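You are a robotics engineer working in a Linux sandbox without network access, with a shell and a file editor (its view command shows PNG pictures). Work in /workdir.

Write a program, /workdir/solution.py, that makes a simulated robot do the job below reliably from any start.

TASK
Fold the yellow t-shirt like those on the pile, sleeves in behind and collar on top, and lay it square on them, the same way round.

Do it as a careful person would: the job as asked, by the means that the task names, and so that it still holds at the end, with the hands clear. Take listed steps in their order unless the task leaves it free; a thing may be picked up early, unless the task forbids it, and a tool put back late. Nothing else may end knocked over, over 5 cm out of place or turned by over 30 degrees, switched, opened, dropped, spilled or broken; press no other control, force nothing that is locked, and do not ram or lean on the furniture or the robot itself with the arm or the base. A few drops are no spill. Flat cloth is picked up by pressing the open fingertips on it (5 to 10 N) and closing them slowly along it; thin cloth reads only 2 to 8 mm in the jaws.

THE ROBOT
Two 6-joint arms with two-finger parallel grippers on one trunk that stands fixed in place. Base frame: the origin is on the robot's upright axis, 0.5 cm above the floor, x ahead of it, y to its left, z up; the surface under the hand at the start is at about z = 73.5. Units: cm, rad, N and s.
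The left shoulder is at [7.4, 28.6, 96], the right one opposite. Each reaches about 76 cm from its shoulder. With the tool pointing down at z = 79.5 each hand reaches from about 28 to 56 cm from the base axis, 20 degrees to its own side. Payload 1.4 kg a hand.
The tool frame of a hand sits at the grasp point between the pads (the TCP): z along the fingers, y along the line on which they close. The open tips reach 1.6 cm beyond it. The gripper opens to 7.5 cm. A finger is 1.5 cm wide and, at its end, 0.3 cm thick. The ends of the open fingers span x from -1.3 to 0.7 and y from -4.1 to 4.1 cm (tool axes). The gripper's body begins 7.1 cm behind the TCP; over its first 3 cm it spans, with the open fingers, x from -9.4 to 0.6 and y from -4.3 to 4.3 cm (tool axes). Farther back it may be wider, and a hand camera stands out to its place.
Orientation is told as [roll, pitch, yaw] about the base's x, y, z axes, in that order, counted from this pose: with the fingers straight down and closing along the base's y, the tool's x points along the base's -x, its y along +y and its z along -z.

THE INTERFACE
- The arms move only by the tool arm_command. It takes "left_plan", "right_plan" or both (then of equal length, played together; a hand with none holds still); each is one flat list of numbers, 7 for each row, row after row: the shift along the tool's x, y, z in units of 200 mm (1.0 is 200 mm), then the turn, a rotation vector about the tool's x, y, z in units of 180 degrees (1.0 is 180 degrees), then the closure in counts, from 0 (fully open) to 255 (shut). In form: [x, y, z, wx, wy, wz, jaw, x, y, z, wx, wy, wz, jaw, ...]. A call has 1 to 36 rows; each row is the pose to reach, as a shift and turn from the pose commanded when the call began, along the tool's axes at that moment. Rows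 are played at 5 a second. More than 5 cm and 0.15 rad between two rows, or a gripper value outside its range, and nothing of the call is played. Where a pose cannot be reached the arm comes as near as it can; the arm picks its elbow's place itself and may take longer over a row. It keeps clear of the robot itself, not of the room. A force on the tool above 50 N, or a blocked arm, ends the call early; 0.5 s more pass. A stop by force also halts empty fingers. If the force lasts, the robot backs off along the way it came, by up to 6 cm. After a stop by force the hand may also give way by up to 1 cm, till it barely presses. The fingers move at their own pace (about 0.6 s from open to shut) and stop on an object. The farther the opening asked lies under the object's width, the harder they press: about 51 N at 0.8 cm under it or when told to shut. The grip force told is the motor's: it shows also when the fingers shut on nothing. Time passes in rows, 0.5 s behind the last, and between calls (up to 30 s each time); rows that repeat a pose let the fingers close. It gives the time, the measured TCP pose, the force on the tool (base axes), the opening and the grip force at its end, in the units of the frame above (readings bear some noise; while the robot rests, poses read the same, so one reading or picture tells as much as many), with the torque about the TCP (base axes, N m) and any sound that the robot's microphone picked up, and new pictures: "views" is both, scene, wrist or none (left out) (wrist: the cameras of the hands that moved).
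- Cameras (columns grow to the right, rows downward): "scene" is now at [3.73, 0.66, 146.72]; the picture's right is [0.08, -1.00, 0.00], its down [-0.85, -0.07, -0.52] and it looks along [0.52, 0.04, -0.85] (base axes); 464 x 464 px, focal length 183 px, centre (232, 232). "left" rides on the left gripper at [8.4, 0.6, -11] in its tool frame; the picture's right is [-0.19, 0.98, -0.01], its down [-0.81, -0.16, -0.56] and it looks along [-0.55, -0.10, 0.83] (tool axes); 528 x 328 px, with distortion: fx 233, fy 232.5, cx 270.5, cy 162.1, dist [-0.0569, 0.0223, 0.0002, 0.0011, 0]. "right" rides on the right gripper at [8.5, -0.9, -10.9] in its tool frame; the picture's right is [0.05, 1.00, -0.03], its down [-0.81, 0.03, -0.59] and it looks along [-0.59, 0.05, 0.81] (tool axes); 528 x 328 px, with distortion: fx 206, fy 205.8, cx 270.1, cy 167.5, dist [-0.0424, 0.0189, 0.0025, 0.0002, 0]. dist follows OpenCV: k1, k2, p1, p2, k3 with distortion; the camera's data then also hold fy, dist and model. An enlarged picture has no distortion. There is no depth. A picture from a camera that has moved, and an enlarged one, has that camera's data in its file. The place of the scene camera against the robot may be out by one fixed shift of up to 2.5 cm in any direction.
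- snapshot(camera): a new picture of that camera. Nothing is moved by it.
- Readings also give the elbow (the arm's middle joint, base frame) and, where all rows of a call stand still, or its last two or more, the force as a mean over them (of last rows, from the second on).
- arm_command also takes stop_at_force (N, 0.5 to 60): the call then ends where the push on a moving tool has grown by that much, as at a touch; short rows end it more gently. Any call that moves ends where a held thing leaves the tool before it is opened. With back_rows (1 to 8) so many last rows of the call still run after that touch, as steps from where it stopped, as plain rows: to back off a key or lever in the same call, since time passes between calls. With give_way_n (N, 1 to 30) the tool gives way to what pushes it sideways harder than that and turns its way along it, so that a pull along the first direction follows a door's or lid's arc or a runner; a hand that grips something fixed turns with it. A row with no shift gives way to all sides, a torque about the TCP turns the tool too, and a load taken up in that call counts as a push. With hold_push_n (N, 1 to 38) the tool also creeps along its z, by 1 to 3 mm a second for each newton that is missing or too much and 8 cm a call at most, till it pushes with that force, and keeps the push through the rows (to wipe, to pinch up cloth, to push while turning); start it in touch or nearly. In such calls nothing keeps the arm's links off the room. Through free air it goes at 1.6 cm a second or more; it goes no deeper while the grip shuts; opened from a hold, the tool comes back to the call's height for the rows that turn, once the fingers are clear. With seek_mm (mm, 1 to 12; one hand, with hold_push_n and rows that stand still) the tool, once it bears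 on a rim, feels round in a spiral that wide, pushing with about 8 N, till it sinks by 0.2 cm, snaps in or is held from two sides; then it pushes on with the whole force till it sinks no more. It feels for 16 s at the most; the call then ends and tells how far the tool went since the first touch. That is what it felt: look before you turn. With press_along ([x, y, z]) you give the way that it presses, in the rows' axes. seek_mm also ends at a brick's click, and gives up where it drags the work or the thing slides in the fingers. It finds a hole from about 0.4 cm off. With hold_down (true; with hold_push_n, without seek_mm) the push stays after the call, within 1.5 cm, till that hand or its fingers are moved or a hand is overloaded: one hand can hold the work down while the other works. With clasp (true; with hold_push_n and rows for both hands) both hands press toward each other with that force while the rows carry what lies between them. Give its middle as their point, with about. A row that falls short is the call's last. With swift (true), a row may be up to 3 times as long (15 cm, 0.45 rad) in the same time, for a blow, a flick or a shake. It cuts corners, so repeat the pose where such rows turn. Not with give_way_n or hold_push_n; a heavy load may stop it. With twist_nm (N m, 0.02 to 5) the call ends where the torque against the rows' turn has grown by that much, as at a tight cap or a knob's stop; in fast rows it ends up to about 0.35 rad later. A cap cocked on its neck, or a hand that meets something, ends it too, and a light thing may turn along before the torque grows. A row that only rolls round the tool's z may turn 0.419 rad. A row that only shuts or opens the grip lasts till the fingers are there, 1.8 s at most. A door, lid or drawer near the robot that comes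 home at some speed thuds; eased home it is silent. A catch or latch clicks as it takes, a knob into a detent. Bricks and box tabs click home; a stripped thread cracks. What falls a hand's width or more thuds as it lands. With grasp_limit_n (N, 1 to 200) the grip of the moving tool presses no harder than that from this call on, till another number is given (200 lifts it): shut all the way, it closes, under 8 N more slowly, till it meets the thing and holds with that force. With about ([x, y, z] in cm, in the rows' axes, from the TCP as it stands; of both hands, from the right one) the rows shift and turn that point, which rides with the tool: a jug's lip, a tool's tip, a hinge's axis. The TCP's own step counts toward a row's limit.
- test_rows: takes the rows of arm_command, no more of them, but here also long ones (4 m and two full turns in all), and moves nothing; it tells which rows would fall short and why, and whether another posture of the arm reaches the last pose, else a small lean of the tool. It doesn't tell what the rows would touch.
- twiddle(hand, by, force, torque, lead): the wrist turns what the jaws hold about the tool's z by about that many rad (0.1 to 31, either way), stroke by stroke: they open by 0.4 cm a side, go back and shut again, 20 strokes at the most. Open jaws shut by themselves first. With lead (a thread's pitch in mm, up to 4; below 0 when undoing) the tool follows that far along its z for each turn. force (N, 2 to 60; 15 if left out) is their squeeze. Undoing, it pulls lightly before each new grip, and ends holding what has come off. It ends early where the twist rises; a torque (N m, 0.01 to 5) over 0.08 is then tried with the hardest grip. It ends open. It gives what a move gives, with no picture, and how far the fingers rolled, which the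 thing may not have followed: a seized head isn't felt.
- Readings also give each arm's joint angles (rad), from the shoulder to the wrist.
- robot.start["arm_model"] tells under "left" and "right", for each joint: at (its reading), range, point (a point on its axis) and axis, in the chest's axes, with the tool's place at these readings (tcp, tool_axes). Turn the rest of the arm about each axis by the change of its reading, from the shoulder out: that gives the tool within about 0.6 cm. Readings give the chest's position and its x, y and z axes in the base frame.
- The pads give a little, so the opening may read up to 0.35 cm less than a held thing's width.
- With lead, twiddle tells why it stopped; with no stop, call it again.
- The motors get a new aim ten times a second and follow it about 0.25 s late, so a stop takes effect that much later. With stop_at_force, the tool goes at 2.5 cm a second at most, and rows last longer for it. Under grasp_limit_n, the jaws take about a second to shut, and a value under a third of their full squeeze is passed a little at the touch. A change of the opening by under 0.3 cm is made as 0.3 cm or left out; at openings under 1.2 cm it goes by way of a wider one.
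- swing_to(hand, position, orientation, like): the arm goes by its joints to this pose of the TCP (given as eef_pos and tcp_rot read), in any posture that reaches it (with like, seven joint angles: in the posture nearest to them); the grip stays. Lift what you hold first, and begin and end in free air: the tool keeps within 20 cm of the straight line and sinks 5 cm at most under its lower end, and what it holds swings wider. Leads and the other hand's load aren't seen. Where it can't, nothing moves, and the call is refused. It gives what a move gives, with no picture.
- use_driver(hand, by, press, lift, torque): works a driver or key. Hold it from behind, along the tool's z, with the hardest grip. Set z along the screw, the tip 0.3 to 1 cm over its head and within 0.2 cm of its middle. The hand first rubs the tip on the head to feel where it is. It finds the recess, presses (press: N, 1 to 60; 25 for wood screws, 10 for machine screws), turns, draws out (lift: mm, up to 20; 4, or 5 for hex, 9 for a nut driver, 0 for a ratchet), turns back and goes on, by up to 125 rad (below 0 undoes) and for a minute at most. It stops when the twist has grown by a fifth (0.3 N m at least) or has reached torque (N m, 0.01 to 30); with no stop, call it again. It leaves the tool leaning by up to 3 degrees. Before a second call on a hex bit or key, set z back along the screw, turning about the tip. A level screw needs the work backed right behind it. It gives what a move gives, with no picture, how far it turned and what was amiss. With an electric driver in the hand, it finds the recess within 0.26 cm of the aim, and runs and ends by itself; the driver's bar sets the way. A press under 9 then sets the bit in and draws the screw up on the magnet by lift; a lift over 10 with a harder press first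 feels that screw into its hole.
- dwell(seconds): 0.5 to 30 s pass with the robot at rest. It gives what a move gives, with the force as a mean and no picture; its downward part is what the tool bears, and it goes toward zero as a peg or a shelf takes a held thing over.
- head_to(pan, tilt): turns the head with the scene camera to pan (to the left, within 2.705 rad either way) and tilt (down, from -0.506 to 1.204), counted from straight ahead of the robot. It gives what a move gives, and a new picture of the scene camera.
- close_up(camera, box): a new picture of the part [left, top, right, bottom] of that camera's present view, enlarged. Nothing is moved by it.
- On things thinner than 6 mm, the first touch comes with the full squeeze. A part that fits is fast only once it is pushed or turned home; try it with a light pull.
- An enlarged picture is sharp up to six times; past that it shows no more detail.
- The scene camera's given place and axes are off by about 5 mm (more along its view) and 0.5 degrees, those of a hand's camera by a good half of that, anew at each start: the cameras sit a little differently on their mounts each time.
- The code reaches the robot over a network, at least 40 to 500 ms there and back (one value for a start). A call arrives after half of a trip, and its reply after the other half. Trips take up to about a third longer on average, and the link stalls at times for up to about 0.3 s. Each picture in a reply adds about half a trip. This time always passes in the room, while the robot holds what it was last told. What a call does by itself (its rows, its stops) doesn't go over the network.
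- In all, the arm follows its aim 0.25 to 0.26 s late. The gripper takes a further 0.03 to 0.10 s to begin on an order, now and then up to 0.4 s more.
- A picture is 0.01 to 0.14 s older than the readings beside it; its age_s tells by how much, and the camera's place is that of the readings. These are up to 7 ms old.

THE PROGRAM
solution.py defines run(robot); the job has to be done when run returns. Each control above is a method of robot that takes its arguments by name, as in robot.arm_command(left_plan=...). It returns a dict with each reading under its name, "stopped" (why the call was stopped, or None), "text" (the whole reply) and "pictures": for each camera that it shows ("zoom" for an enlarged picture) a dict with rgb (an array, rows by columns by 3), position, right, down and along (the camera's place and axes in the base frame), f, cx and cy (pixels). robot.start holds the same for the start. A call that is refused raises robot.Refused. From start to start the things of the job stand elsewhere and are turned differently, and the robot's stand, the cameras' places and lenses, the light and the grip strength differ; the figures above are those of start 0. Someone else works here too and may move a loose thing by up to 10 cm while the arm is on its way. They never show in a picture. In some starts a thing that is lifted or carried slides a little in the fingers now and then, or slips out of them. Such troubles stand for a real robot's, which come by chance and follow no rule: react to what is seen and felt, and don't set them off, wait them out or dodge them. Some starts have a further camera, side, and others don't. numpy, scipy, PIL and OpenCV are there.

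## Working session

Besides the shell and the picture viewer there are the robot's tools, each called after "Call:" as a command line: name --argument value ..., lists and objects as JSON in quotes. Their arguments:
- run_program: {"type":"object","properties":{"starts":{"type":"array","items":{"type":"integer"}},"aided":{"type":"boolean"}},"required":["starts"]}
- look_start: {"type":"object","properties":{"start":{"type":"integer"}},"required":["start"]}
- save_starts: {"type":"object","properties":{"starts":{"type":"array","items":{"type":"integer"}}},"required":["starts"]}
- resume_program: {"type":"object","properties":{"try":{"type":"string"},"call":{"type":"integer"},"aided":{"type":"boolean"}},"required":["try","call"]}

Start 0 reads:
time: 0.0
left_eef_pos: [26.86, 4.27, 94.83]
left_tcp_rot: [-0.013, 0.002, -0.003]
left_ft_force: [-0.6, -0.1, 0.5]
left_wrist_torque: [0.02, 0.02, -0.05]
left_opening: 7.5
left_gripper_force: 0.1
left_joint angles: [0.791, 0.339, 0.0, 1.555, 1.241, 1.56, 0.787]
left_elbow: [13.62, 22.41, 120.9]
right_eef_pos: [32.23, -22.66, 94.75]
right_tcp_rot: [0.012, -0.007, 0.0]
right_ft_force: [-0.3, -0.3, -0.2]
right_wrist_torque: [-0.01, 0.01, -0.02]
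right_opening: 7.5
right_gripper_force: 0.0
right_joint angles: [0.23, 0.162, 0.0, 1.777, 1.192, 1.56, 0.229]
right_elbow: [12.09, -28.6, 122.11]
chest position: [-0.0, -0.02, 96.0]
chest axes: [[1.0, -0.0003, 0.0], [0.0003, 1.0, 0.0], [0.0, 0.0, 1.0]]
head pan, tilt: [0.079, 1.019]
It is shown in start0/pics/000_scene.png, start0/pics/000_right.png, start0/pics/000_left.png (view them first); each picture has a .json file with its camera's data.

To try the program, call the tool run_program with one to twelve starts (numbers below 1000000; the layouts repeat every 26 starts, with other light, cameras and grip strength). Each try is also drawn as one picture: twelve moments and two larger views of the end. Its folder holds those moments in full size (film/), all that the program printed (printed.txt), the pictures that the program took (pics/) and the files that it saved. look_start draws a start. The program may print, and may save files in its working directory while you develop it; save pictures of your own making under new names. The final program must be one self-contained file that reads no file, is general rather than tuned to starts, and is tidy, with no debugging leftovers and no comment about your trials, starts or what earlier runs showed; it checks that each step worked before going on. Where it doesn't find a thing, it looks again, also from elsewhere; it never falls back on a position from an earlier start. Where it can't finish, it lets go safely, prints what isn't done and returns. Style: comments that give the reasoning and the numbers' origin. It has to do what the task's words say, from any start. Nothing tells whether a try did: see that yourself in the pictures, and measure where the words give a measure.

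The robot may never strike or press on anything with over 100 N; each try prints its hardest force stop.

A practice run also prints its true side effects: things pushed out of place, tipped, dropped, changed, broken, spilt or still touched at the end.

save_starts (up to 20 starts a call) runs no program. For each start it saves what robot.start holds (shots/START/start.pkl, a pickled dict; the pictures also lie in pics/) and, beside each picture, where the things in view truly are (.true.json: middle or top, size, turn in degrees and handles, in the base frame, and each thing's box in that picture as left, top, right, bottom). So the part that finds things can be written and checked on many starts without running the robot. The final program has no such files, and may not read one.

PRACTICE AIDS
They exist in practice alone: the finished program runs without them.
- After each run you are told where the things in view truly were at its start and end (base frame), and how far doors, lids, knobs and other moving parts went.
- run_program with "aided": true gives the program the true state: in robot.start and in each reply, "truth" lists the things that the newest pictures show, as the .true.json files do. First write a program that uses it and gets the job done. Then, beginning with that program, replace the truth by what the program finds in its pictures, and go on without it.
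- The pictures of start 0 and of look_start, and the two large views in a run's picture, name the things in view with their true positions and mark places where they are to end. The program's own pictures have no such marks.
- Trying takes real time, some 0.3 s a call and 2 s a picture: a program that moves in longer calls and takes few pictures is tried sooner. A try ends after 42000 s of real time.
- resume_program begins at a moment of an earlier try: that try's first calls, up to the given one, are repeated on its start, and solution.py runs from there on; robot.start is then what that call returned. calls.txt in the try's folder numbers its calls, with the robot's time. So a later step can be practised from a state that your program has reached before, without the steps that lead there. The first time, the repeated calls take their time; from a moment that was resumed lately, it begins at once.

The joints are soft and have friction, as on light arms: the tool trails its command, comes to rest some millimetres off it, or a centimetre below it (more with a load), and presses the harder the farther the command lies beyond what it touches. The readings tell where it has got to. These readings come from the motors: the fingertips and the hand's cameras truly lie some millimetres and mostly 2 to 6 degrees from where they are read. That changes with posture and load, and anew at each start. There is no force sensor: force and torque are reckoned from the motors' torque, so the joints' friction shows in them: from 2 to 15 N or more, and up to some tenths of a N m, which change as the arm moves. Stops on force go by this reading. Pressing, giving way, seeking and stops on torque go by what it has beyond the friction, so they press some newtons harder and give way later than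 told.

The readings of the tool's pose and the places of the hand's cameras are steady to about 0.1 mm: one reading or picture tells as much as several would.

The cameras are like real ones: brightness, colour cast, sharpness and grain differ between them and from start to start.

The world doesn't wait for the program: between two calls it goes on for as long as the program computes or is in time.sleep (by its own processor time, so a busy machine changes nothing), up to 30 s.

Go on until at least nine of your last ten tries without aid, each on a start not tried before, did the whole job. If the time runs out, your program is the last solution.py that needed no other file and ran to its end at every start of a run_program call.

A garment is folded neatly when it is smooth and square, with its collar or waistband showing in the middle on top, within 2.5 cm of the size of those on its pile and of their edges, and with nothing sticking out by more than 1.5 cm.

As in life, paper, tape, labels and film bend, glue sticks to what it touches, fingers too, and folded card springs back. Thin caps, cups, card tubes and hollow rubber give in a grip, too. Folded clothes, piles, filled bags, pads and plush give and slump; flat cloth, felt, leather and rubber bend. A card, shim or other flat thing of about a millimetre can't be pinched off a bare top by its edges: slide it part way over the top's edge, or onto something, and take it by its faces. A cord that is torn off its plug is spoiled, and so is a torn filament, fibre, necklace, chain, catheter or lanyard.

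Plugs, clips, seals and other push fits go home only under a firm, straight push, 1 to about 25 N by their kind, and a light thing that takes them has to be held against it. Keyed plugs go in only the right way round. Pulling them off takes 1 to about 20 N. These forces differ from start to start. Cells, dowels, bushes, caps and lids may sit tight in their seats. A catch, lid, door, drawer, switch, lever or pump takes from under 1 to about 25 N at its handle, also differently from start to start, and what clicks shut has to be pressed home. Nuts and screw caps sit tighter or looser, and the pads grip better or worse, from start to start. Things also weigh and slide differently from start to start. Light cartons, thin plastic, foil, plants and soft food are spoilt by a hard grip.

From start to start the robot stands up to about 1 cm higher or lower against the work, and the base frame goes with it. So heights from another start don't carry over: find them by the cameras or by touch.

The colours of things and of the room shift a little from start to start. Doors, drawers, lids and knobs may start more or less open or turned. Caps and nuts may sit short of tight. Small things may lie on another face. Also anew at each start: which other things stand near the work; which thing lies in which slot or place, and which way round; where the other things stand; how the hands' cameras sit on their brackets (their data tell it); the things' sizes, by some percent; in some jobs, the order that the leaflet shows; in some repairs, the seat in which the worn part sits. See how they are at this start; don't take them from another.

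```bash
cd /workdir; ls -laR . | head -50; cat start0/pics/*.json; nproc; free -g
```

```text
.:
total 16
drwxr-xr-x  4 agent agent 4096 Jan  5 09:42 .
drwxr-xr-x 22 root  root  4096 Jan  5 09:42 ..
drwxr-xr-x  2 agent agent 4096 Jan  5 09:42 pics
drwxr-xr-x  3 agent agent 4096 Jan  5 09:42 start0

./pics:
total 8
drwxr-xr-x 2 agent agent 4096 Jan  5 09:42 .
drwxr-xr-x 4 agent agent 4096 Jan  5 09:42 ..

./start0:
total 12
drwxr-xr-x 3 agent agent 4096 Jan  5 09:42 .
drwxr-xr-x 4 agent agent 4096 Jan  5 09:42 ..
drwxr-xr-x 2 agent agent 4096 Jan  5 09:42 pics

./start0/pics:
total 768
drwxr-xr-x 2 agent agent   4096 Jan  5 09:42 .
drwxr-xr-x 3 agent agent   4096 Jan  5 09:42 ..
-rw-r--r-- 1 agent agent    275 Jan  1  1970 000_left.json
-rw-r--r-- 1 agent agent 239802 Jan  1  1970 000_left.png
-rw-r--r-- 1 agent agent    274 Jan  1  1970 000_right.json
-rw-r--r-- 1 agent agent 218474 Jan  1  1970 000_right.png
-rw-r--r-- 1 agent agent    194 Jan  1  1970 000_scene.json
-rw-r--r-- 1 agent agent 300251 Jan  1  1970 000_scene.png
{"position": [18.58, 5.08, 105.83], "right": [0.1959, 0.9806, -0.0026], "down": [0.8098, -0.1603, 0.5644], "along": [0.5531, -0.1127, -0.8254], "f": 233.0, "cx": 270.5, "cy": 162.1, "fy": 232.5, "dist": [-0.0569, 0.0223, 0.0002, 0.0011, 0], "model": "radial", "age_s": 0.051}{"position": [23.68, -23.63, 105.54], "right": [-0.0543, 0.9977, 0.0395], "down": [0.8018, 0.0201, 0.5972], "along": [0.595, 0.0641, -0.8012], "f": 206.0, "cx": 270.1, "cy": 167.5, "fy": 205.8, "dist": [-0.0424, 0.0189, 0.0025, 0.0002, 0], "model": "radial", "age_s": 0.022}{"position": [3.73, 0.66, 146.72], "right": [0.0783, -0.9969, 0.0], "down": [-0.8487, -0.0667, -0.5247], "along": [0.5231, 0.0411, -0.8513], "f": 183.0, "cx": 232.0, "cy": 232.0, "age_s": 0.041}2
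               total        used        free      shared  buff/cache   available
Mem:               3           0           3           0           0           3
Swap:              0           0           0
```

View /workdir/start0/pics/000_scene.png

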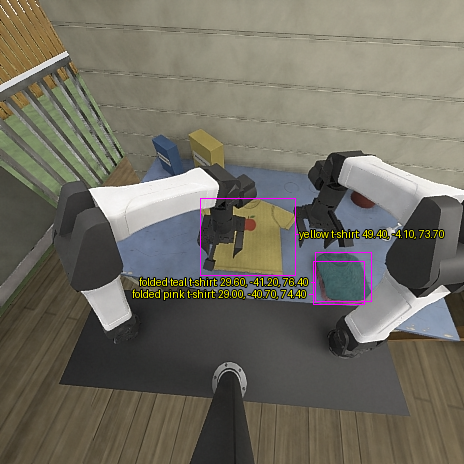

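View /workdir/start0/pics/000_right.png

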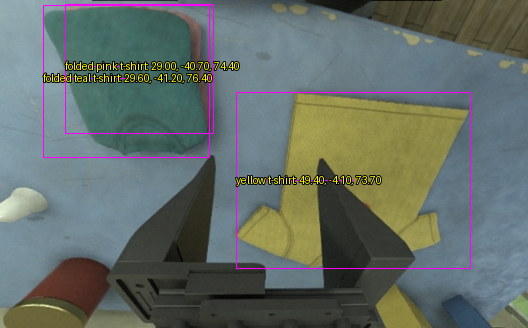

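View /workdir/start0/pics/000_left.png

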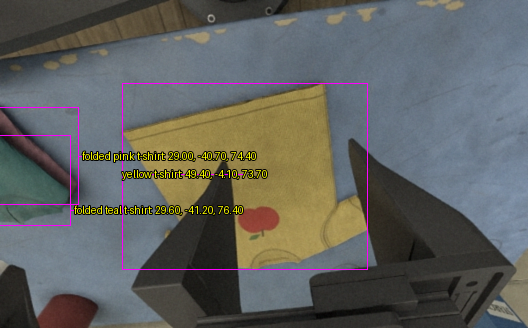

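Call:
save_starts --starts '[0,1,2,3,4,5,6,7,8,9,10,11,12]'

```text
shots/0: start.pkl, pics/000_scene.true.json, pics/000_right.true.json, pics/000_left.true.json
shots/1: start.pkl, pics/000_scene.true.json, pics/000_right.true.json, pics/000_left.true.json
shots/2: start.pkl, pics/000_scene.true.json, pics/000_right.true.json, pics/000_left.true.json
shots/3: start.pkl, pics/000_scene.true.json, pics/000_right.true.json, pics/000_left.true.json
shots/4: start.pkl, pics/000_scene.true.json, pics/000_right.true.json, pics/000_left.true.json
shots/5: start.pkl, pics/000_scene.true.json, pics/000_right.true.json, pics/000_left.true.json
shots/6: start.pkl, pics/000_scene.true.json, pics/000_right.true.json, pics/000_left.true.json
shots/7: start.pkl, pics/000_scene.true.json, pics/000_right.true.json, pics/000_left.true.json
shots/8: start.pkl, pics/000_scene.true.json, pics/000_right.true.json, pics/000_left.true.json
shots/9: start.pkl, pics/000_scene.true.json, pics/000_right.true.json, pics/000_left.true.json
shots/10: start.pkl, pics/000_scene.true.json, pics/000_right.true.json, pics/000_left.true.json
shots/11: start.pkl, pics/000_scene.true.json, pics/000_right.true.json, pics/000_left.true.json
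shots/12: start.pkl, pics/000_scene.true.json, pics/000_right.true.json, pics/000_left.true.json
```

Call:
look_start --start 0

```text
time: 0.0
left_eef_pos: [26.86, 4.27, 94.83]
left_tcp_rot: [-0.013, 0.002, -0.003]
left_ft_force: [-0.6, -0.1, 0.5]
left_wrist_torque: [0.02, 0.02, -0.05]
left_opening: 7.5
left_gripper_force: 0.1
left_joint angles: [0.791, 0.339, 0.0, 1.555, 1.241, 1.56, 0.787]
left_elbow: [13.62, 22.41, 120.9]
right_eef_pos: [32.23, -22.66, 94.75]
right_tcp_rot: [0.012, -0.007, 0.0]
right_ft_force: [-0.3, -0.3, -0.2]
right_wrist_torque: [-0.01, 0.01, -0.02]
right_opening: 7.5
right_gripper_force: 0.0
right_joint angles: [0.23, 0.162, 0.0, 1.777, 1.192, 1.56, 0.229]
right_elbow: [12.09, -28.6, 122.11]
chest position: [-0.0, -0.02, 96.0]
chest axes: [[1.0, -0.0003, 0.0], [0.0003, 1.0, 0.0], [0.0, 0.0, 1.0]]
head pan, tilt: [0.079, 1.019]
pictures: runs/002_start0/pics/000_scene.png, runs/002_start0/pics/000_right.png, runs/002_start0/pics/000_left.png
```

Call:
save_starts --starts '[13,14,15,16,17,18,19,20,21,22,23,24,25]'

```text
shots/13: start.pkl, pics/000_scene.true.json, pics/000_right.true.json, pics/000_left.true.json, pics/000_side.true.json
shots/14: start.pkl, pics/000_scene.true.json, pics/000_right.true.json, pics/000_left.true.json
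shots/15: start.pkl, pics/000_scene.true.json, pics/000_right.true.json, pics/000_left.true.json
shots/16: start.pkl, pics/000_scene.true.json, pics/000_right.true.json, pics/000_left.true.json
shots/17: start.pkl, pics/000_scene.true.json, pics/000_right.true.json, pics/000_left.true.json
shots/18: start.pkl, pics/000_scene.true.json, pics/000_right.true.json, pics/000_left.true.json
shots/19: start.pkl, pics/000_scene.true.json, pics/000_right.true.json, pics/000_left.true.json
shots/20: start.pkl, pics/000_scene.true.json, pics/000_right.true.json, pics/000_left.true.json
shots/21: start.pkl, pics/000_scene.true.json, pics/000_right.true.json, pics/000_left.true.json
shots/22: start.pkl, pics/000_scene.true.json, pics/000_right.true.json, pics/000_left.true.json
shots/23: start.pkl, pics/000_scene.true.json, pics/000_right.true.json, pics/000_left.true.json
shots/24: start.pkl, pics/000_scene.true.json, pics/000_right.true.json, pics/000_left.true.json
shots/25: start.pkl, pics/000_scene.true.json, pics/000_right.true.json, pics/000_left.true.json
```

```bash
cd /workdir; ls shots/0 shots/0/pics; cat shots/0/pics/000_scene.true.json; echo; python3 -c "
import pickle,pprint
d=pickle.load(open('shots/0/start.pkl','rb'))
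for k,v in d.items():
    if k=='pictures':
        for c,p in v.items(): print(c,{a:(b if a!='rgb' else b.shape) for a,b in p.items()})
    else: print(k,':',v)
"; python3 -V; pip list 2>/dev/null
```

```text
shots/0:
pics
start.pkl

shots/0/pics:
000_left.json
000_left.png
000_left.true.json
000_right.json
000_right.png
000_right.true.json
000_scene.json
000_scene.png
000_scene.true.json
{"time_s": 0.0, "things": [{"name": "yellow t-shirt", "centre": [49.4, -4.1, 73.7], "corners": [[28.6, -18.7, 73.7], [59.1, -27.3, 73.8], [60.0, 18.7, 73.8], [29.2, 11.4, 73.6]], "top_z": 74.3, "own_corners": [[29.2, 11.4, 73.6], [28.6, -18.7, 73.7], [59.1, -27.3, 73.8], [60.0, 18.7, 73.8]], "lies_open": 1.0, "neck": [67.4, -4.4, 73.6], "box": [200, 198, 295, 275]}, {"name": "folded teal t-shirt", "centre": [29.6, -41.2, 76.4], "corners": [[20.2, -48.3, 76.1], [37.7, -49.4, 77.0], [36.6, -32.7, 77.0], [19.3, -35.4, 76.4]], "top_z": 77.4, "box": [315, 252, 371, 301]}, {"name": "folded pink t-shirt", "centre": [29.0, -40.7, 74.4], "corners": [[19.2, -47.3, 74.2], [36.6, -49.1, 75.2], [36.3, -32.6, 75.1], [19.0, -34.4, 74.5]], "top_z": 75.4, "box": [313, 261, 364, 304]}]}
stopped : None
text : time: 0.0
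left_eef_pos: [26.86, 4.27, 94.83]
left_tcp_rot: [-0.013, 0.002, -0.003]
left_ft_force: [-0.6, -0.1, 0.5]
left_wrist_torque: [0.02, 0.02, -0.05]
left_opening: 7.5
left_gripper_force: 0.1
left_joint angles: [0.791, 0.339, 0.0, 1.555, 1.241, 1.56, 0.787]
left_elbow: [13.62, 22.41, 120.9]
right_eef_pos: [32.23, -22.66, 94.75]
right_tcp_rot: [0.012, -0.007, 0.0]
right_ft_force: [-0.3, -0.3, -0.2]
right_wrist_torque: [-0.01, 0.01, -0.02]
right_opening: 7.5
right_gripper_force: 0.0
right_joint angles: [0.23, 0.162, 0.0, 1.777, 1.192, 1.56, 0.229]
right_elbow: [12.09, -28.6, 122.11]
chest position: [-0.0, -0.02, 96.0]
chest axes: [[1.0, -0.0003, 0.0], [0.0003, 1.0, 0.0], [0.0, 0.0, 1.0]]
head pan, tilt: [0.079, 1.019]
time : 0.0
left_eef_pos : [26.86, 4.27, 94.83]
left_tcp_rot : [-0.013, 0.002, -0.003]
left_ft_force : [-0.6, -0.1, 0.5]
left_wrist_torque : [0.02, 0.02, -0.05]
left_opening : 7.5
left_gripper_force : 0.1
left_joint angles : [0.791, 0.339, 0.0, 1.555, 1.241, 1.56, 0.787]
left_elbow : [13.62, 22.41, 120.9]
right_eef_pos : [32.23, -22.66, 94.75]
right_tcp_rot : [0.012, -0.007, 0.0]
right_ft_force : [-0.3, -0.3, -0.2]
right_wrist_torque : [-0.01, 0.01, -0.02]
right_opening : 7.5
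right_gripper_force : 0.0
right_joint angles : [0.23, 0.162, 0.0, 1.777, 1.192, 1.56, 0.229]
right_elbow : [12.09, -28.6, 122.11]
chest position : [-0.0, -0.02, 96.0]
chest axes : [[1.0, -0.0003, 0.0], [0.0003, 1.0, 0.0], [0.0, 0.0, 1.0]]
head pan, tilt : [0.079, 1.019]
scene {'position': array([  3.73,   0.66, 146.72]), 'right': array([ 0.0783, -0.9969,  0.    ]), 'down': array([-0.8487, -0.0667, -0.5247]), 'along': array([ 0.5231,  0.0411, -0.8513]), 'f': 183.0, 'cx': 232.0, 'cy': 232.0, 'age_s': 0.041, 'rgb': (464, 464, 3)}
right {'position': array([ 23.68, -23.63, 105.54]), 'right': array([-0.0543,  0.9977,  0.0395]), 'down': array([0.8018, 0.0201, 0.5972]), 'along': array([ 0.595 ,  0.0641, -0.8012]), 'f': 206.0, 'cx': 270.1, 'cy': 167.5, 'fy': 205.8, 'dist': array([-0.0424,  0.0189,  0.0025,  0.0002,  0.    ]), 'model': 'radial', 'age_s': 0.022, 'rgb': (328, 528, 3)}
left {'position': array([ 18.58,   5.08, 105.83]), 'right': array([ 0.1959,  0.9806, -0.0026]), 'down': array([ 0.8098, -0.1603,  0.5644]), 'along': array([ 0.5531, -0.1127, -0.8254]), 'f': 233.0, 'cx': 270.5, 'cy': 162.1, 'fy': 232.5, 'dist': array([-0.0569,  0.0223,  0.0002,  0.0011,  0.    ]), 'model': 'radial', 'age_s': 0.051, 'rgb': (328, 528, 3)}
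arm_model : {'left': {'at': [0.79046, 0.3379, 0.0, 1.55491, 1.24145, 1.56085, 0.78679], 'range': [[-2.58309, 3.01942], [-1.53589, 2.05949], [0.0, 0.0], [0.03491, 3.05433], [-1.53589, 1.53589], [0.03491, 3.10669], [-2.05949, 2.05949]], 'point': [[6.0, 30.0, -4.09], [7.41, 28.58, 0.0], [7.41, 28.58, 0.0], [13.56, 22.36, 24.91], [31.25, 4.49, 22.84], [34.07, 1.65, 15.47], [31.28, 4.41, 11.91]], 'axis': [[0.0, 0.0, -1.0], [0.7107, 0.7035, 0.0], [0.0, 0.0, 0.0], [0.7107, 0.7035, 0.0], [0.7107, 0.7035, 0.0], [0.7035, -0.7106, 0.0072], [0.002, 0.0121, 0.9999]], 'slides': [False, False, False, False, False, False, False], 'tcp': [26.86, 4.27, -1.18], 'tool_axes': [[-1.0, 0.0037, 0.002], [0.0037, 0.9999, -0.0122], [-0.002, -0.0121, -0.9999]]}, 'right': {'at': [0.22986, 0.16197, 0.0, 1.77744, 1.19241, 1.56085, 0.22916], 'range': [[-2.58309, 3.01942], [-1.53589, 2.05949], [0.0, 0.0], [0.03491, 3.05433], [-1.53589, 1.53589], [0.03491, 3.10669], [-2.05949, 2.05949]], 'point': [[6.0, -30.0, -4.09], [7.95, -29.54, 0.0], [7.95, -29.54, 0.0], [12.09, -28.57, 26.05], [36.45, -22.87, 22.82], [40.37, -21.96, 15.46], [36.55, -22.82, 11.89]], 'axis': [[0.0, 0.0, 1.0], [-0.2278, 0.9737, 0.0], [0.0, 0.0, 0.0], [-0.2278, 0.9737, 0.0], [-0.2278, 0.9737, 0.0], [-0.9737, -0.2278, -0.0098], [0.0072, 0.0118, -0.9999]], 'slides': [False, False, False, False, False, False, False], 'tcp': [32.24, -22.66, -1.24], 'tool_axes': [[-1.0, -0.0007, -0.0073], [-0.0007, 0.9999, 0.0118], [0.0072, 0.0118, -0.9999]]}}
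Python 3.13.15
```

```bash
cd /workdir; mkdir -p dev; cat > dev/sheet.py <<'E'
import pickle,json,numpy as np,cv2
ims=[]
for s in range(26):
    d=pickle.load(open(f'shots/{s}/start.pkl','rb'))
    im=d['pictures']['scene']['rgb'][90:370,50:430].copy()
    im=cv2.resize(im,None,fx=1.3,fy=1.3,interpolation=cv2.INTER_CUBIC)
    cv2.putText(im,str(s),(5,20),0,0.7,(255,0,0),2)
    ims.append(im)
    th={}
    for c in ['scene','left','right']:
        for t in json.load(open(f'shots/{s}/pics/000_{c}.true.json'))['things']: th[t['name']]=t
    print(s, d['left_eef_pos'],d['right_eef_pos'],d['head pan, tilt'],d['pictures']['scene']['f'],d['pictures']['scene']['rgb'].shape)
    for n,t in th.items():
        print('   ',n,t['centre'],t.get('own_corners',t.get('corners')),t.get('top_z'),t.get('neck'))
while len(ims)%9: ims.append(ims[0]*0)
for k in range(3):
    g=np.vstack([np.hstack(ims[k*9+r*3:k*9+r*3+3]) for r in range(3)])
    cv2.imwrite(f'dev/sheet{k}.png',g[...,::-1])
E
python3 dev/sheet.py; python3 -c "
import cv2,scipy,numpy;print(cv2.__version__,scipy.__version__,numpy.__version__)
try:
    import mujoco;print('mj')
except Exception as e: print(e)
try:
    import matplotlib;print('mpl')
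except Exception as e: print(e)
"; which gcc g++ cc
```

```text
0 [26.86, 4.27, 94.83] [32.23, -22.66, 94.75] [0.079, 1.019] 183.0 (464, 464, 3)
    yellow t-shirt [49.4, -4.1, 73.7] [[29.2, 11.4, 73.6], [28.6, -18.7, 73.7], [59.1, -27.3, 73.8], [60.0, 18.7, 73.8]] 74.3 [67.4, -4.4, 73.6]
    folded teal t-shirt [29.6, -41.2, 76.4] [[20.2, -48.3, 76.1], [37.7, -49.4, 77.0], [36.6, -32.7, 77.0], [19.3, -35.4, 76.4]] 77.4 None
    folded pink t-shirt [29.0, -40.7, 74.4] [[19.2, -47.3, 74.2], [36.6, -49.1, 75.2], [36.3, -32.6, 75.1], [19.0, -34.4, 74.5]] 75.4 None
1 [32.57, 7.96, 94.34] [29.47, -15.55, 99.58] [-0.236, 1.136] 191.4 (464, 464, 3)
    yellow t-shirt [45.6, -3.5, 73.3] [[27.1, 13.9, 73.3], [23.5, -16.0, 73.3], [52.9, -27.6, 73.4], [58.4, 18.1, 73.4]] 74.0 [63.5, -5.7, 73.3]
    folded teal t-shirt [36.0, -47.8, 76.0] [[38.8, -58.8, 76.7], [46.2, -43.9, 76.6], [30.0, -37.6, 76.0], [24.2, -49.1, 75.7]] 77.0 None
    folded pink t-shirt [35.7, -47.0, 74.0] [[37.9, -58.1, 74.9], [47.0, -47.0, 74.6], [30.2, -36.5, 74.1], [23.9, -47.8, 73.8]] 75.0 None
2 [35.49, 16.42, 95.04] [25.48, -10.03, 101.88] [0.054, 1.126] 177.5 (464, 464, 3)
    yellow t-shirt [47.0, -2.8, 74.0] [[29.4, 15.5, 73.9], [24.3, -14.2, 74.0], [53.1, -27.2, 74.0], [60.8, 18.2, 74.0]] 74.6 [64.8, -5.8, 73.9]
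    folded teal t-shirt [36.2, -37.6, 76.7] [[38.7, -48.8, 77.3], [46.7, -34.1, 77.3], [30.6, -27.1, 76.6], [24.3, -38.5, 76.4]] 77.7 None
    folded pink t-shirt [36.0, -36.8, 74.7] [[37.7, -47.6, 75.5], [46.1, -33.9, 75.4], [31.0, -26.4, 74.8], [24.5, -37.2, 74.5]] 75.7 None
3 [30.75, 13.39, 95.3] [24.78, -11.32, 102.29] [0.058, 1.127] 222.0 (464, 464, 3)
    yellow t-shirt [46.9, 0.1, 74.3] [[25.7, 14.1, 74.2], [27.3, -16.0, 74.3], [58.2, -22.3, 74.4], [55.8, 23.6, 74.4]] 74.9 [64.9, 1.1, 74.2]
    table bell [30.4, 43.4, 79.0] None None None
    folded teal t-shirt [33.7, -35.5, 77.0] [[38.1, -46.5, 76.7], [43.6, -29.9, 77.6], [27.3, -26.6, 77.6], [25.4, -43.9, 77.0]] 78.0 None
    folded pink t-shirt [33.0, -36.0, 75.0] [[36.9, -47.1, 74.8], [43.1, -30.9, 75.8], [30.0, -25.0, 75.6], [24.4, -44.0, 75.1]] 76.0 None
4 [31.64, 28.26, 95.0] [26.33, -7.45, 99.81] [0.321, 1.134] 180.8 (464, 464, 3)
    yellow t-shirt [48.4, 12.2, 74.0] [[27.3, 26.4, 74.0], [28.6, -3.7, 74.0], [59.5, -10.3, 74.1], [57.5, 35.7, 74.1]] 74.7 [66.4, 13.0, 73.9]
    descaler canister [40.7, 55.7, 79.8] None None None
    folded teal t-shirt [40.4, -29.0, 76.7] [[38.3, -40.7, 76.4], [51.8, -29.6, 77.4], [39.7, -18.1, 77.3], [28.9, -31.8, 76.7]] 77.7 None
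    folded pink t-shirt [39.5, -29.1, 74.7] [[36.9, -40.6, 74.5], [50.8, -30.2, 75.6], [42.8, -18.2, 75.3], [28.0, -31.3, 74.8]] 75.7 None
5 [30.54, 13.29, 99.34] [31.32, -10.27, 95.06] [0.024, 1.094] 241.3 (464, 464, 3)
    yellow t-shirt [43.2, 2.6, 74.0] [[24.4, 19.8, 74.0], [21.2, -10.1, 74.0], [50.7, -21.4, 74.1], [55.7, 24.4, 74.1]] 74.7 [61.1, 0.6, 74.0]
    folded teal t-shirt [33.1, -34.7, 76.7] [[23.7, -41.9, 76.4], [41.2, -42.9, 77.4], [42.6, -28.5, 77.3], [22.8, -29.0, 76.7]] 77.7 None
    folded pink t-shirt [32.5, -34.2, 74.7] [[40.1, -42.6, 75.6], [42.2, -28.5, 75.3], [22.4, -28.0, 74.8], [22.7, -40.9, 74.5]] 75.7 None
    table bell [32.7, 43.9, 78.7] None None None
6 [30.35, 13.64, 98.2] [25.55, -9.16, 101.81] [0.04, 1.108] 221.2 (464, 464, 3)
    yellow t-shirt [40.0, 2.7, 75.0] [[17.9, 15.2, 75.0], [21.5, -14.7, 75.0], [52.8, -19.0, 75.1], [47.3, 26.7, 75.1]] 75.6 [57.9, 4.8, 74.9]
    folded teal t-shirt [33.0, -38.6, 77.7] [[40.5, -47.3, 78.4], [40.4, -30.6, 78.3], [23.1, -32.3, 77.7], [23.2, -45.2, 77.4]] 78.7 None
    folded pink t-shirt [32.4, -38.1, 75.7] [[39.5, -47.0, 76.6], [40.1, -30.4, 76.4], [22.8, -31.3, 75.8], [22.3, -44.2, 75.5]] 76.7 None
7 [24.93, 10.76, 101.58] [30.23, -13.77, 99.19] [0.037, 1.164] 208.5 (464, 464, 3)
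    yellow t-shirt [44.9, 2.2, 74.8] [[20.3, 8.4, 74.8], [31.6, -19.5, 74.8], [63.0, -15.4, 74.9], [45.7, 27.3, 74.9]] 75.5 [61.7, 8.9, 74.7]
    folded teal t-shirt [44.0, -40.1, 77.5] [[47.6, -51.4, 77.2], [54.3, -35.3, 78.2], [38.2, -30.8, 78.1], [35.1, -48.0, 77.5]] 78.5 None
    folded pink t-shirt [43.3, -40.6, 75.5] [[46.3, -52.0, 75.3], [53.7, -36.2, 76.4], [38.0, -31.1, 76.2], [34.1, -48.0, 75.6]] 76.5 None
8 [26.92, 4.16, 94.65] [31.85, -23.08, 97.14] [-0.312, 1.171] 212.2 (464, 464, 3)
    yellow t-shirt [42.4, -10.3, 73.5] [[21.3, 3.9, 73.5], [22.7, -26.2, 73.5], [53.6, -32.8, 73.6], [51.5, 13.2, 73.6]] 74.2 [60.4, -9.5, 73.5]
    folded teal t-shirt [24.2, -54.4, 76.2] [[24.0, -65.8, 76.9], [35.1, -53.4, 76.9], [21.2, -43.0, 76.2], [12.5, -52.6, 76.0]] 77.3 None
    folded pink t-shirt [24.1, -53.6, 74.3] [[23.4, -64.9, 75.1], [35.1, -56.6, 74.8], [21.6, -42.0, 74.3], [12.6, -51.2, 74.0]] 75.2 None
9 [31.41, 10.91, 94.88] [33.41, -20.88, 94.83] [-0.106, 1.182] 178.7 (464, 464, 3)
    yellow t-shirt [45.2, 1.1, 73.8] [[31.0, 22.2, 73.8], [20.8, -6.1, 73.8], [46.9, -24.0, 73.9], [62.5, 19.3, 73.9]] 74.5 [62.2, -5.0, 73.8]
    folded teal t-shirt [27.6, -31.0, 76.5] [[18.8, -39.1, 76.3], [36.4, -38.4, 77.1], [33.7, -21.9, 77.2], [16.6, -26.3, 76.5]] 77.6 None
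    folded pink t-shirt [26.9, -30.6, 74.6] [[18.1, -38.0, 74.3], [34.9, -38.0, 75.4], [33.1, -22.0, 75.3], [16.6, -25.5, 74.6]] 75.6 None
4.12.0 1.16.1 2.3.5
mj
No module named 'matplotlib'Traceback (most recent call last):
  File "/workdir/dev/sheet.py", line 12, in <module>
    print(s, d['left_eef_pos'],d['right_eef_pos'],d['head pan, tilt'],d['pictures']['scene']['f'],d['pictures']['scene']['rgb'].shape)
                                                  ~^^^^^^^^^^^^^^^^^^
KeyError: 'head pan, tilt'
which: no gcc in (/usr/local/sbin:/usr/local/bin:/usr/sbin:/usr/bin:/sbin:/bin)
which: no g++ in (/usr/local/sbin:/usr/local/bin:/usr/sbin:/usr/bin:/sbin:/bin)
which: no cc in (/usr/local/sbin:/usr/local/bin:/usr/sbin:/usr/bin:/sbin:/bin)
```

View /workdir/dev/sheet0.png

```text
The path /workdir/dev/sheet0.png does not exist. Please provide a valid path.
```

View /workdir/dev/sheet1.png

```text
The path /workdir/dev/sheet1.png does not exist. Please provide a valid path.
```

View /workdir/dev/sheet2.png

```text
The path /workdir/dev/sheet2.png does not exist. Please provide a valid path.
```

```bash
cd /workdir; sed -i "s/d\['head pan, tilt'\]/d.get('head pan, tilt')/" dev/sheet.py; python3 dev/sheet.py | tail -n +45; python3 -c "
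import pickle
for s in (10,13):
    d=pickle.load(open(f'shots/{s}/start.pkl','rb'));print(d['text'],d.keys());print({c:{a:(b if a!='rgb' else b.shape) for a,b in p.items()} for c,p in d['pictures'].items()})
import mujoco;print(mujoco.__version__)
"
```

```text
    yellow t-shirt [49.2, 3.4, 74.9] [[31.0, 21.2, 74.9], [26.7, -8.6, 75.0], [55.9, -20.8, 75.0], [62.4, 24.7, 75.0]] 75.6 [67.0, 0.8, 74.9]
    folded teal t-shirt [38.3, -39.3, 77.6] [[45.2, -48.4, 78.3], [48.5, -34.4, 78.2], [28.8, -32.3, 77.6], [28.0, -45.2, 77.4]] 78.7 None
    folded pink t-shirt [37.7, -38.7, 75.7] [[44.2, -48.1, 76.5], [46.0, -31.6, 76.4], [28.6, -31.3, 75.7], [27.2, -44.1, 75.4]] 76.7 None
    tin pail [45.6, 50.3, 82.2] None None None
11 [35.11, 18.19, 95.26] [35.94, -16.06, 95.31] [0.23, 1.133] 234.6 (464, 464, 3)
    yellow t-shirt [44.3, 5.1, 74.2] [[21.2, 15.7, 74.2], [27.3, -13.8, 74.3], [58.9, -15.4, 74.3], [49.6, 29.7, 74.3]] 74.9 [62.0, 8.7, 74.2]
    folded teal t-shirt [34.4, -43.3, 76.9] [[37.7, -54.2, 77.6], [44.4, -39.0, 77.6], [27.9, -33.3, 76.9], [22.7, -45.2, 76.7]] 78.0 None
    folded pink t-shirt [34.0, -42.5, 75.0] [[36.8, -53.5, 75.8], [44.2, -38.7, 75.7], [28.1, -32.3, 75.0], [22.3, -43.9, 74.7]] 76.0 None
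    detergent jug [50.8, 54.3, 86.0] None None None
12 [32.19, 8.54, 95.4] [31.02, -24.24, 100.04] [-0.171, 1.086] 223.5 (464, 464, 3)
    yellow t-shirt [44.1, -6.3, 74.3] [[26.1, 11.7, 74.2], [21.6, -18.1, 74.3], [50.6, -30.6, 74.3], [57.6, 15.0, 74.3]] 74.9 [61.9, -9.0, 74.2]
    folded teal t-shirt [33.4, -44.9, 76.9] [[35.4, -56.6, 76.7], [44.4, -41.6, 77.6], [32.4, -33.6, 77.5], [23.5, -51.4, 76.9]] 78.0 None
    folded pink t-shirt [32.7, -45.3, 75.0] [[34.1, -57.0, 74.8], [43.7, -42.5, 75.8], [32.2, -33.9, 75.6], [22.5, -51.2, 75.1]] 76.0 None
    descaler canister [47.1, 37.6, 80.0] None None None
13 [36.13, 15.66, 95.16] [30.64, -12.43, 97.47] None 367.9 (464, 464, 3)
    yellow t-shirt [41.5, -0.6, 74.1] [[19.2, 11.6, 74.0], [23.2, -18.2, 74.1], [54.5, -22.1, 74.1], [48.5, 23.5, 74.1]] 74.7 [59.4, 1.8, 74.0]
    folded teal t-shirt [34.8, -40.2, 76.7] [[27.1, -49.2, 76.5], [44.4, -46.4, 77.4], [42.7, -32.1, 77.3], [23.5, -36.8, 76.7]] 77.8 None
    round canister [42.8, 47.6, 78.8] None None None
    folded pink t-shirt [34.0, -39.8, 74.8] [[26.0, -48.4, 74.6], [43.3, -46.4, 75.6], [42.3, -32.1, 75.4], [22.9, -35.9, 74.9]] 75.8 None
    soap flakes packet [73.8, 31.7, 84.8] None None None
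14 [26.75, 4.66, 99.46] [30.31, -25.14, 99.5] [-0.274, 1.126] 225.2 (464, 464, 3)
    yellow t-shirt [43.0, -7.6, 74.1] [[23.9, 9.1, 74.0], [21.4, -20.9, 74.1], [51.2, -31.3, 74.1], [55.0, 14.5, 74.1]] 74.7 [61.0, -9.1, 74.0]
    folded teal t-shirt [31.4, -48.7, 76.7] [[25.2, -58.8, 76.5], [41.8, -53.4, 77.4], [34.7, -38.3, 77.4], [19.7, -47.1, 76.7]] 77.8 None
    folded pink t-shirt [30.6, -48.5, 74.8] [[23.9, -58.3, 74.6], [40.7, -53.6, 75.6], [37.6, -39.6, 75.4], [19.0, -46.3, 74.9]] 75.8 None
    detergent jug [43.7, 39.9, 85.8] None None None
15 [35.78, 16.88, 95.2] [36.09, -15.96, 95.23] [-0.155, 1.141] 187.4 (464, 464, 3)
    yellow t-shirt [48.7, -4.6, 74.1] [[25.8, 6.3, 74.1], [31.5, -23.3, 74.1], [63.1, -25.2, 74.2], [54.2, 20.0, 74.2]] 74.7 [66.4, -1.1, 74.0]
    folded teal t-shirt [37.0, -36.8, 76.8] [[43.8, -46.1, 77.4], [47.4, -32.1, 77.4], [27.6, -29.6, 76.8], [26.6, -42.6, 76.6]] 77.9 None
    folded pink t-shirt [36.4, -36.2, 74.8] [[42.5, -45.4, 75.7], [46.6, -32.1, 75.4], [27.7, -28.9, 74.9], [26.2, -41.3, 74.6]] 75.9 None
16 [31.4, 11.17, 95.04] [29.2, -16.22, 97.73] [-0.105, 1.103] 201.6 (464, 464, 3)
    yellow t-shirt [42.0, -5.3, 74.0] [[17.4, 1.1, 73.9], [28.5, -26.9, 74.0], [59.8, -23.0, 74.1], [42.9, 19.8, 74.1]] 74.6 [58.7, 1.3, 73.9]
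    folded teal t-shirt [37.0, -39.3, 76.7] [[44.2, -48.2, 77.4], [47.2, -34.1, 77.2], [27.4, -32.5, 76.7], [26.9, -45.4, 76.4]] 77.7 None
    folded pink t-shirt [36.5, -38.7, 74.7] [[43.2, -47.9, 75.6], [46.8, -34.0, 75.3], [27.1, -31.5, 74.8], [26.1, -44.4, 74.5]] 75.7 None
17 [32.13, 9.55, 95.6] [28.99, -16.43, 100.25] [-0.084, 1.065] 202.5 (464, 464, 3)
    yellow t-shirt [45.7, -3.7, 74.6] [[23.0, 7.7, 74.5], [28.1, -22.0, 74.6], [59.5, -24.6, 74.6], [51.8, 20.7, 74.6]] 75.2 [63.5, -0.6, 74.5]
    table bell [36.2, 42.1, 79.2] None None None
    canning jar [54.7, 41.6, 80.6] None None None
    folded teal t-shirt [43.3, -49.8, 77.3] [[40.2, -60.8, 77.9], [53.4, -55.0, 77.8], [43.1, -38.0, 77.3], [32.3, -45.2, 77.0]] 78.3 None
    folded pink t-shirt [43.4, -49.0, 75.3] [[39.9, -59.8, 76.1], [54.1, -51.2, 76.0], [43.8, -37.2, 75.4], [32.7, -43.9, 75.1]] 76.3 None
18 [35.4, 17.77, 96.2] [29.79, -14.99, 99.16] [0.07, 1.115] 178.8 (464, 464, 3)
    yellow t-shirt [38.3, -1.4, 75.1] [[17.1, 12.5, 75.1], [18.7, -17.6, 75.2], [49.7, -23.8, 75.2], [47.1, 22.1, 75.2]] 75.8 [56.3, -0.4, 75.1]
    folded teal t-shirt [29.7, -44.9, 77.8] [[23.0, -54.7, 77.8], [35.9, -55.0, 77.6], [38.5, -37.7, 78.5], [21.9, -37.3, 78.5]] 78.9 None
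    folded pink t-shirt [29.1, -45.5, 75.9] [[22.0, -54.9, 75.9], [34.9, -55.9, 75.6], [38.2, -38.8, 76.7], [21.7, -37.6, 76.6]] 76.8 None
    fabric dye box [65.0, 41.7, 79.9] None None None
19 [32.23, 8.47, 94.67] [33.09, -21.38, 94.55] None 358.7 (464, 464, 3)
    yellow t-shirt [40.4, 3.1, 73.5] [[18.5, 16.0, 73.5], [21.5, -14.0, 73.6], [52.7, -18.8, 73.6], [48.2, 27.0, 73.6]] 74.2 [58.3, 4.9, 73.5]
    folded teal t-shirt [36.4, -46.7, 76.2] [[32.6, -58.0, 76.0], [47.6, -49.0, 76.9], [37.4, -35.8, 76.9], [24.6, -47.8, 76.2]] 77.3 None
    folded pink t-shirt [35.6, -46.7, 74.3] [[31.3, -57.7, 74.0], [46.6, -49.4, 75.1], [37.0, -35.9, 75.0], [23.8, -47.1, 74.3]] 75.2 None
20 [36.18, 15.88, 94.46] [34.12, -19.61, 96.77] [0.117, 1.143] 177.7 (464, 464, 3)
    yellow t-shirt [49.4, 0.7, 73.4] [[24.8, 7.1, 73.3], [36.0, -20.8, 73.4], [67.3, -16.9, 73.5], [50.3, 25.9, 73.5]] 74.0 [66.2, 7.4, 73.3]
    folded teal t-shirt [40.8, -45.6, 76.1] [[37.7, -56.6, 76.7], [51.6, -47.4, 76.7], [40.8, -33.8, 76.1], [30.0, -40.9, 75.8]] 77.1 None
    folded pink t-shirt [41.0, -44.8, 74.1] [[37.4, -55.5, 75.0], [51.6, -47.1, 74.8], [41.5, -33.0, 74.2], [30.3, -39.6, 73.9]] 75.1 None
    table bell [39.1, 45.2, 78.1] None None None
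21 [30.84, 12.51, 98.63] [30.84, -12.05, 95.15] [-0.068, 1.096] 192.5 (464, 464, 3)
    yellow t-shirt [43.2, 0.5, 74.1] [[21.5, 13.8, 74.0], [24.1, -16.2, 74.1], [55.3, -21.5, 74.2], [51.3, 24.3, 74.2]] 74.7 [61.2, 2.1, 74.0]
    folded teal t-shirt [38.0, -41.9, 76.8] [[42.5, -52.4, 77.5], [47.5, -36.5, 77.4], [30.5, -32.7, 76.8], [26.6, -45.1, 76.5]] 77.8 None
    folded pink t-shirt [37.6, -41.2, 74.8] [[41.5, -51.8, 75.7], [47.3, -36.3, 75.5], [30.5, -31.7, 74.9], [26.1, -43.8, 74.6]] 75.8 None
22 [32.55, 7.9, 95.26] [25.03, -10.74, 102.21] [0.075, 1.061] 206.9 (464, 464, 3)
    yellow t-shirt [46.9, 1.9, 74.2] [[26.0, 16.3, 74.1], [26.9, -13.8, 74.2], [57.8, -20.8, 74.3], [56.3, 25.2, 74.3]] 74.8 [64.9, 2.5, 74.1]
    folded teal t-shirt [36.8, -42.0, 76.9] [[34.5, -53.6, 76.6], [48.2, -42.7, 77.6], [39.8, -31.0, 77.4], [25.3, -44.6, 76.9]] 77.9 None
    folded pink t-shirt [36.0, -42.0, 74.9] [[33.2, -53.5, 74.7], [47.3, -43.3, 75.8], [39.5, -31.3, 75.5], [24.4, -44.1, 75.0]] 75.9 None
23 [29.97, 14.63, 100.9] [30.66, -12.87, 96.17] [0.038, 1.108] 216.6 (464, 464, 3)
    yellow t-shirt [41.5, 1.6, 75.1] [[24.1, 20.1, 75.1], [18.6, -9.5, 75.2], [47.3, -22.9, 75.2], [55.6, 22.4, 75.2]] 75.8 [59.2, -1.7, 75.1]
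    folded teal t-shirt [38.7, -44.4, 77.8] [[33.4, -55.0, 77.6], [49.5, -48.0, 78.5], [41.0, -33.7, 78.5], [26.8, -43.9, 77.8]] 78.9 None
    folded pink t-shirt [37.8, -44.2, 75.9] [[32.2, -54.6, 75.6], [48.4, -48.3, 76.7], [44.0, -34.7, 76.4], [26.1, -43.2, 75.9]] 76.8 None
    round canister [40.1, 46.8, 79.9] None None None
24 [28.6, 17.53, 100.09] [26.91, -5.02, 98.18] [0.099, 1.134] 210.8 (464, 464, 3)
    yellow t-shirt [46.7, 9.2, 74.1] [[24.6, 21.8, 74.0], [28.1, -8.1, 74.1], [59.4, -12.4, 74.1], [54.0, 33.3, 74.1]] 74.7 [64.6, 11.3, 74.0]
    folded teal t-shirt [48.5, -28.3, 76.7] [[53.9, -38.8, 76.5], [57.8, -21.7, 77.4], [44.0, -17.8, 77.3], [41.1, -37.5, 76.7]] 77.8 None
    folded pink t-shirt [47.8, -28.8, 74.8] [[52.8, -39.5, 74.5], [57.4, -22.8, 75.6], [43.8, -18.2, 75.4], [40.0, -37.6, 74.8]] 75.8 None
25 [29.91, 14.93, 98.65] [30.18, -14.22, 96.19] [-0.038, 1.054] 186.3 (464, 464, 3)
    yellow t-shirt [43.6, -3.0, 75.2] [[21.4, 9.5, 75.1], [25.0, -20.4, 75.2], [56.4, -24.6, 75.2], [50.8, 21.1, 75.2]] 75.8 [61.5, -0.8, 75.1]
    folded teal t-shirt [38.7, -41.8, 77.9] [[45.9, -50.7, 78.5], [48.9, -36.6, 78.4], [29.1, -35.0, 77.9], [28.6, -47.9, 77.6]] 78.9 None
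    folded pink t-shirt [38.2, -41.2, 75.9] [[44.8, -50.3, 76.7], [46.2, -33.8, 76.6], [28.8, -34.0, 76.0], [27.8, -46.8, 75.7]] 76.9 None
time: 0.0
left_eef_pos: [34.96, 18.08, 95.99]
left_tcp_rot: [-0.007, -0.002, -0.004]
left_ft_force: [1.0, 0.4, -0.9]
left_wrist_torque: [0.0, 0.0, -0.03]
left_opening: 7.51
left_gripper_force: 0.1
left_joint angles: [0.34, 0.314, 0.0, 1.541, 1.285, 1.564, 0.337]
left_elbow: [15.6, 26.6, 121.1]
right_eef_pos: [30.93, -12.13, 98.44]
right_tcp_rot: [0.007, 0.002, 0.005]
right_ft_force: [-0.8, -0.3, 0.3]
right_wrist_torque: [0.0, -0.01, -0.02]
right_opening: 7.51
right_gripper_force: 0.1
right_joint angles: [0.545, 0.272, 0.0, 1.497, 1.37, 1.566, 0.539]
right_elbow: [13.82, -25.31, 121.39]
chest position: [-0.0, 0.0, 95.99]
chest axes: [[1.0, 0.0, 0.0], [0.0, 1.0, 0.0], [0.0, 0.0, 1.0]] dict_keys(['stopped', 'text', 'time', 'left_eef_pos', 'left_tcp_rot', 'left_ft_force', 'left_wrist_torque', 'left_opening', 'left_gripper_force', 'left_joint angles', 'left_elbow', 'right_eef_pos', 'right_tcp_rot', 'right_ft_force', 'right_wrist_torque', 'right_opening', 'right_gripper_force', 'right_joint angles', 'right_elbow', 'chest position', 'chest axes', 'pictures', 'arm_model'])
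{'scene': {'position': array([237.23, 377.98, 168.02]), 'right': array([-0.9986,  0.0534,  0.    ]), 'down': array([ 0.0098,  0.184 , -0.9829]), 'along': array([-0.0525, -0.9815, -0.1842]), 'f': 359.3, 'cx': 232.0, 'cy': 232.0, 'age_s': 0.101, 'rgb': (464, 464, 3)}, 'right': {'position': array([ 22.55, -13.56, 109.08]), 'right': array([-0.0802,  0.9968, -0.0058]), 'down': array([0.8193, 0.0693, 0.5691]), 'along': array([ 0.5677,  0.0409, -0.8222]), 'f': 259.1, 'cx': 277.3, 'cy': 166.0, 'fy': 258.7, 'dist': array([-0.0125, -0.0248,  0.0012, -0.0005,  0.    ]), 'model': 'radial', 'age_s': 0.039, 'rgb': (328, 528, 3)}, 'left': {'position': array([ 26.25,  19.56, 106.9 ]), 'right': array([ 0.0106,  0.9998, -0.0172]), 'down': array([0.8274, 0.0009, 0.5615]), 'along': array([ 0.5614, -0.0202, -0.8274]), 'f': 260.1, 'cx': 257.3, 'cy': 168.7, 'fy': 260.3, 'dist': array([-0.0519,  0.0114,  0.0014,  0.    ,  0.    ]), 'model': 'radial', 'age_s': 0.027, 'rgb': (328, 528, 3)}}
time: 0.0
left_eef_pos: [36.13, 15.66, 95.16]
left_tcp_rot: [-0.009, 0.0, -0.001]
left_ft_force: [-0.1, -0.8, 0.2]
left_wrist_torque: [-0.03, 0.03, -0.01]
left_opening: 7.5
left_gripper_force: 0.1
left_joint angles: [0.391, 0.393, 0.0, 1.466, 1.279, 1.562, 0.389]
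left_elbow: [17.21, 25.4, 120.4]
right_eef_pos: [30.64, -12.43, 97.47]
right_tcp_rot: [0.001, 0.014, 0.007]
right_ft_force: [0.2, -0.1, -0.6]
right_wrist_torque: [-0.01, -0.02, 0.02]
right_opening: 7.5
right_gripper_force: 0.0
right_joint angles: [0.541, 0.271, 0.0, 1.541, 1.344, 1.564, 0.534]
right_elbow: [13.71, -25.3, 121.39]
chest position: [-0.0, 0.02, 95.99]
chest axes: [[1.0, 0.0, 0.0], [0.0, 1.0, 0.0], [0.0, 0.0, 1.0]] dict_keys(['stopped', 'text', 'time', 'left_eef_pos', 'left_tcp_rot', 'left_ft_force', 'left_wrist_torque', 'left_opening', 'left_gripper_force', 'left_joint angles', 'left_elbow', 'right_eef_pos', 'right_tcp_rot', 'right_ft_force', 'right_wrist_torque', 'right_opening', 'right_gripper_force', 'right_joint angles', 'right_elbow', 'chest position', 'chest axes', 'pictures', 'arm_model'])
{'scene': {'position': array([179.6 , 384.12, 151.25]), 'right': array([-0.9985, -0.0539,  0.    ]), 'down': array([-0.0086,  0.1593, -0.9872]), 'along': array([ 0.0532, -0.9858, -0.1595]), 'f': 367.9, 'cx': 232.0, 'cy': 232.0, 'age_s': 0.114, 'rgb': (464, 464, 3)}, 'right': {'position': array([ 22.21, -12.82, 108.42]), 'right': array([-0.1225,  0.992 ,  0.0315]), 'down': array([0.7724, 0.0753, 0.6307]), 'along': array([ 0.6233,  0.1016, -0.7754]), 'f': 215.0, 'cx': 257.0, 'cy': 165.9, 'fy': 215.3, 'dist': array([-0.0094,  0.0103, -0.0009,  0.0013,  0.    ]), 'model': 'radial', 'age_s': 0.03, 'rgb': (328, 528, 3)}, 'left': {'position': array([ 27.97,  16.49, 105.87]), 'right': array([ 0.0649,  0.9974, -0.0335]), 'down': array([ 0.7577, -0.0274,  0.6521]), 'along': array([ 0.6494, -0.0676, -0.7574]), 'f': 262.4, 'cx': 276.1, 'cy': 157.5, 'fy': 262.5, 'dist': array([-0.0495,  0.0035, -0.0004, -0.001 ,  0.    ]), 'model': 'radial', 'age_s': 0.037, 'rgb': (328, 528, 3)},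 'side': {'position': array([189.41, 325.64, 142.18]), 'right': array([-0.9997, -0.0225,  0.    ]), 'down': array([-0.0033,  0.1475, -0.9891]), 'along': array([ 0.0223, -0.9888, -0.1475]), 'f': 512.0, 'cx': 376.4, 'cy': 246.7, 'fy': 513.4, 'dist': array([ 0.0792, -0.0333,  0.0002, -0.0028,  0.    ]), 'model': 'radial', 'age_s': 0.093, 'rgb': (512, 768, 3)}}
3.10.0
```

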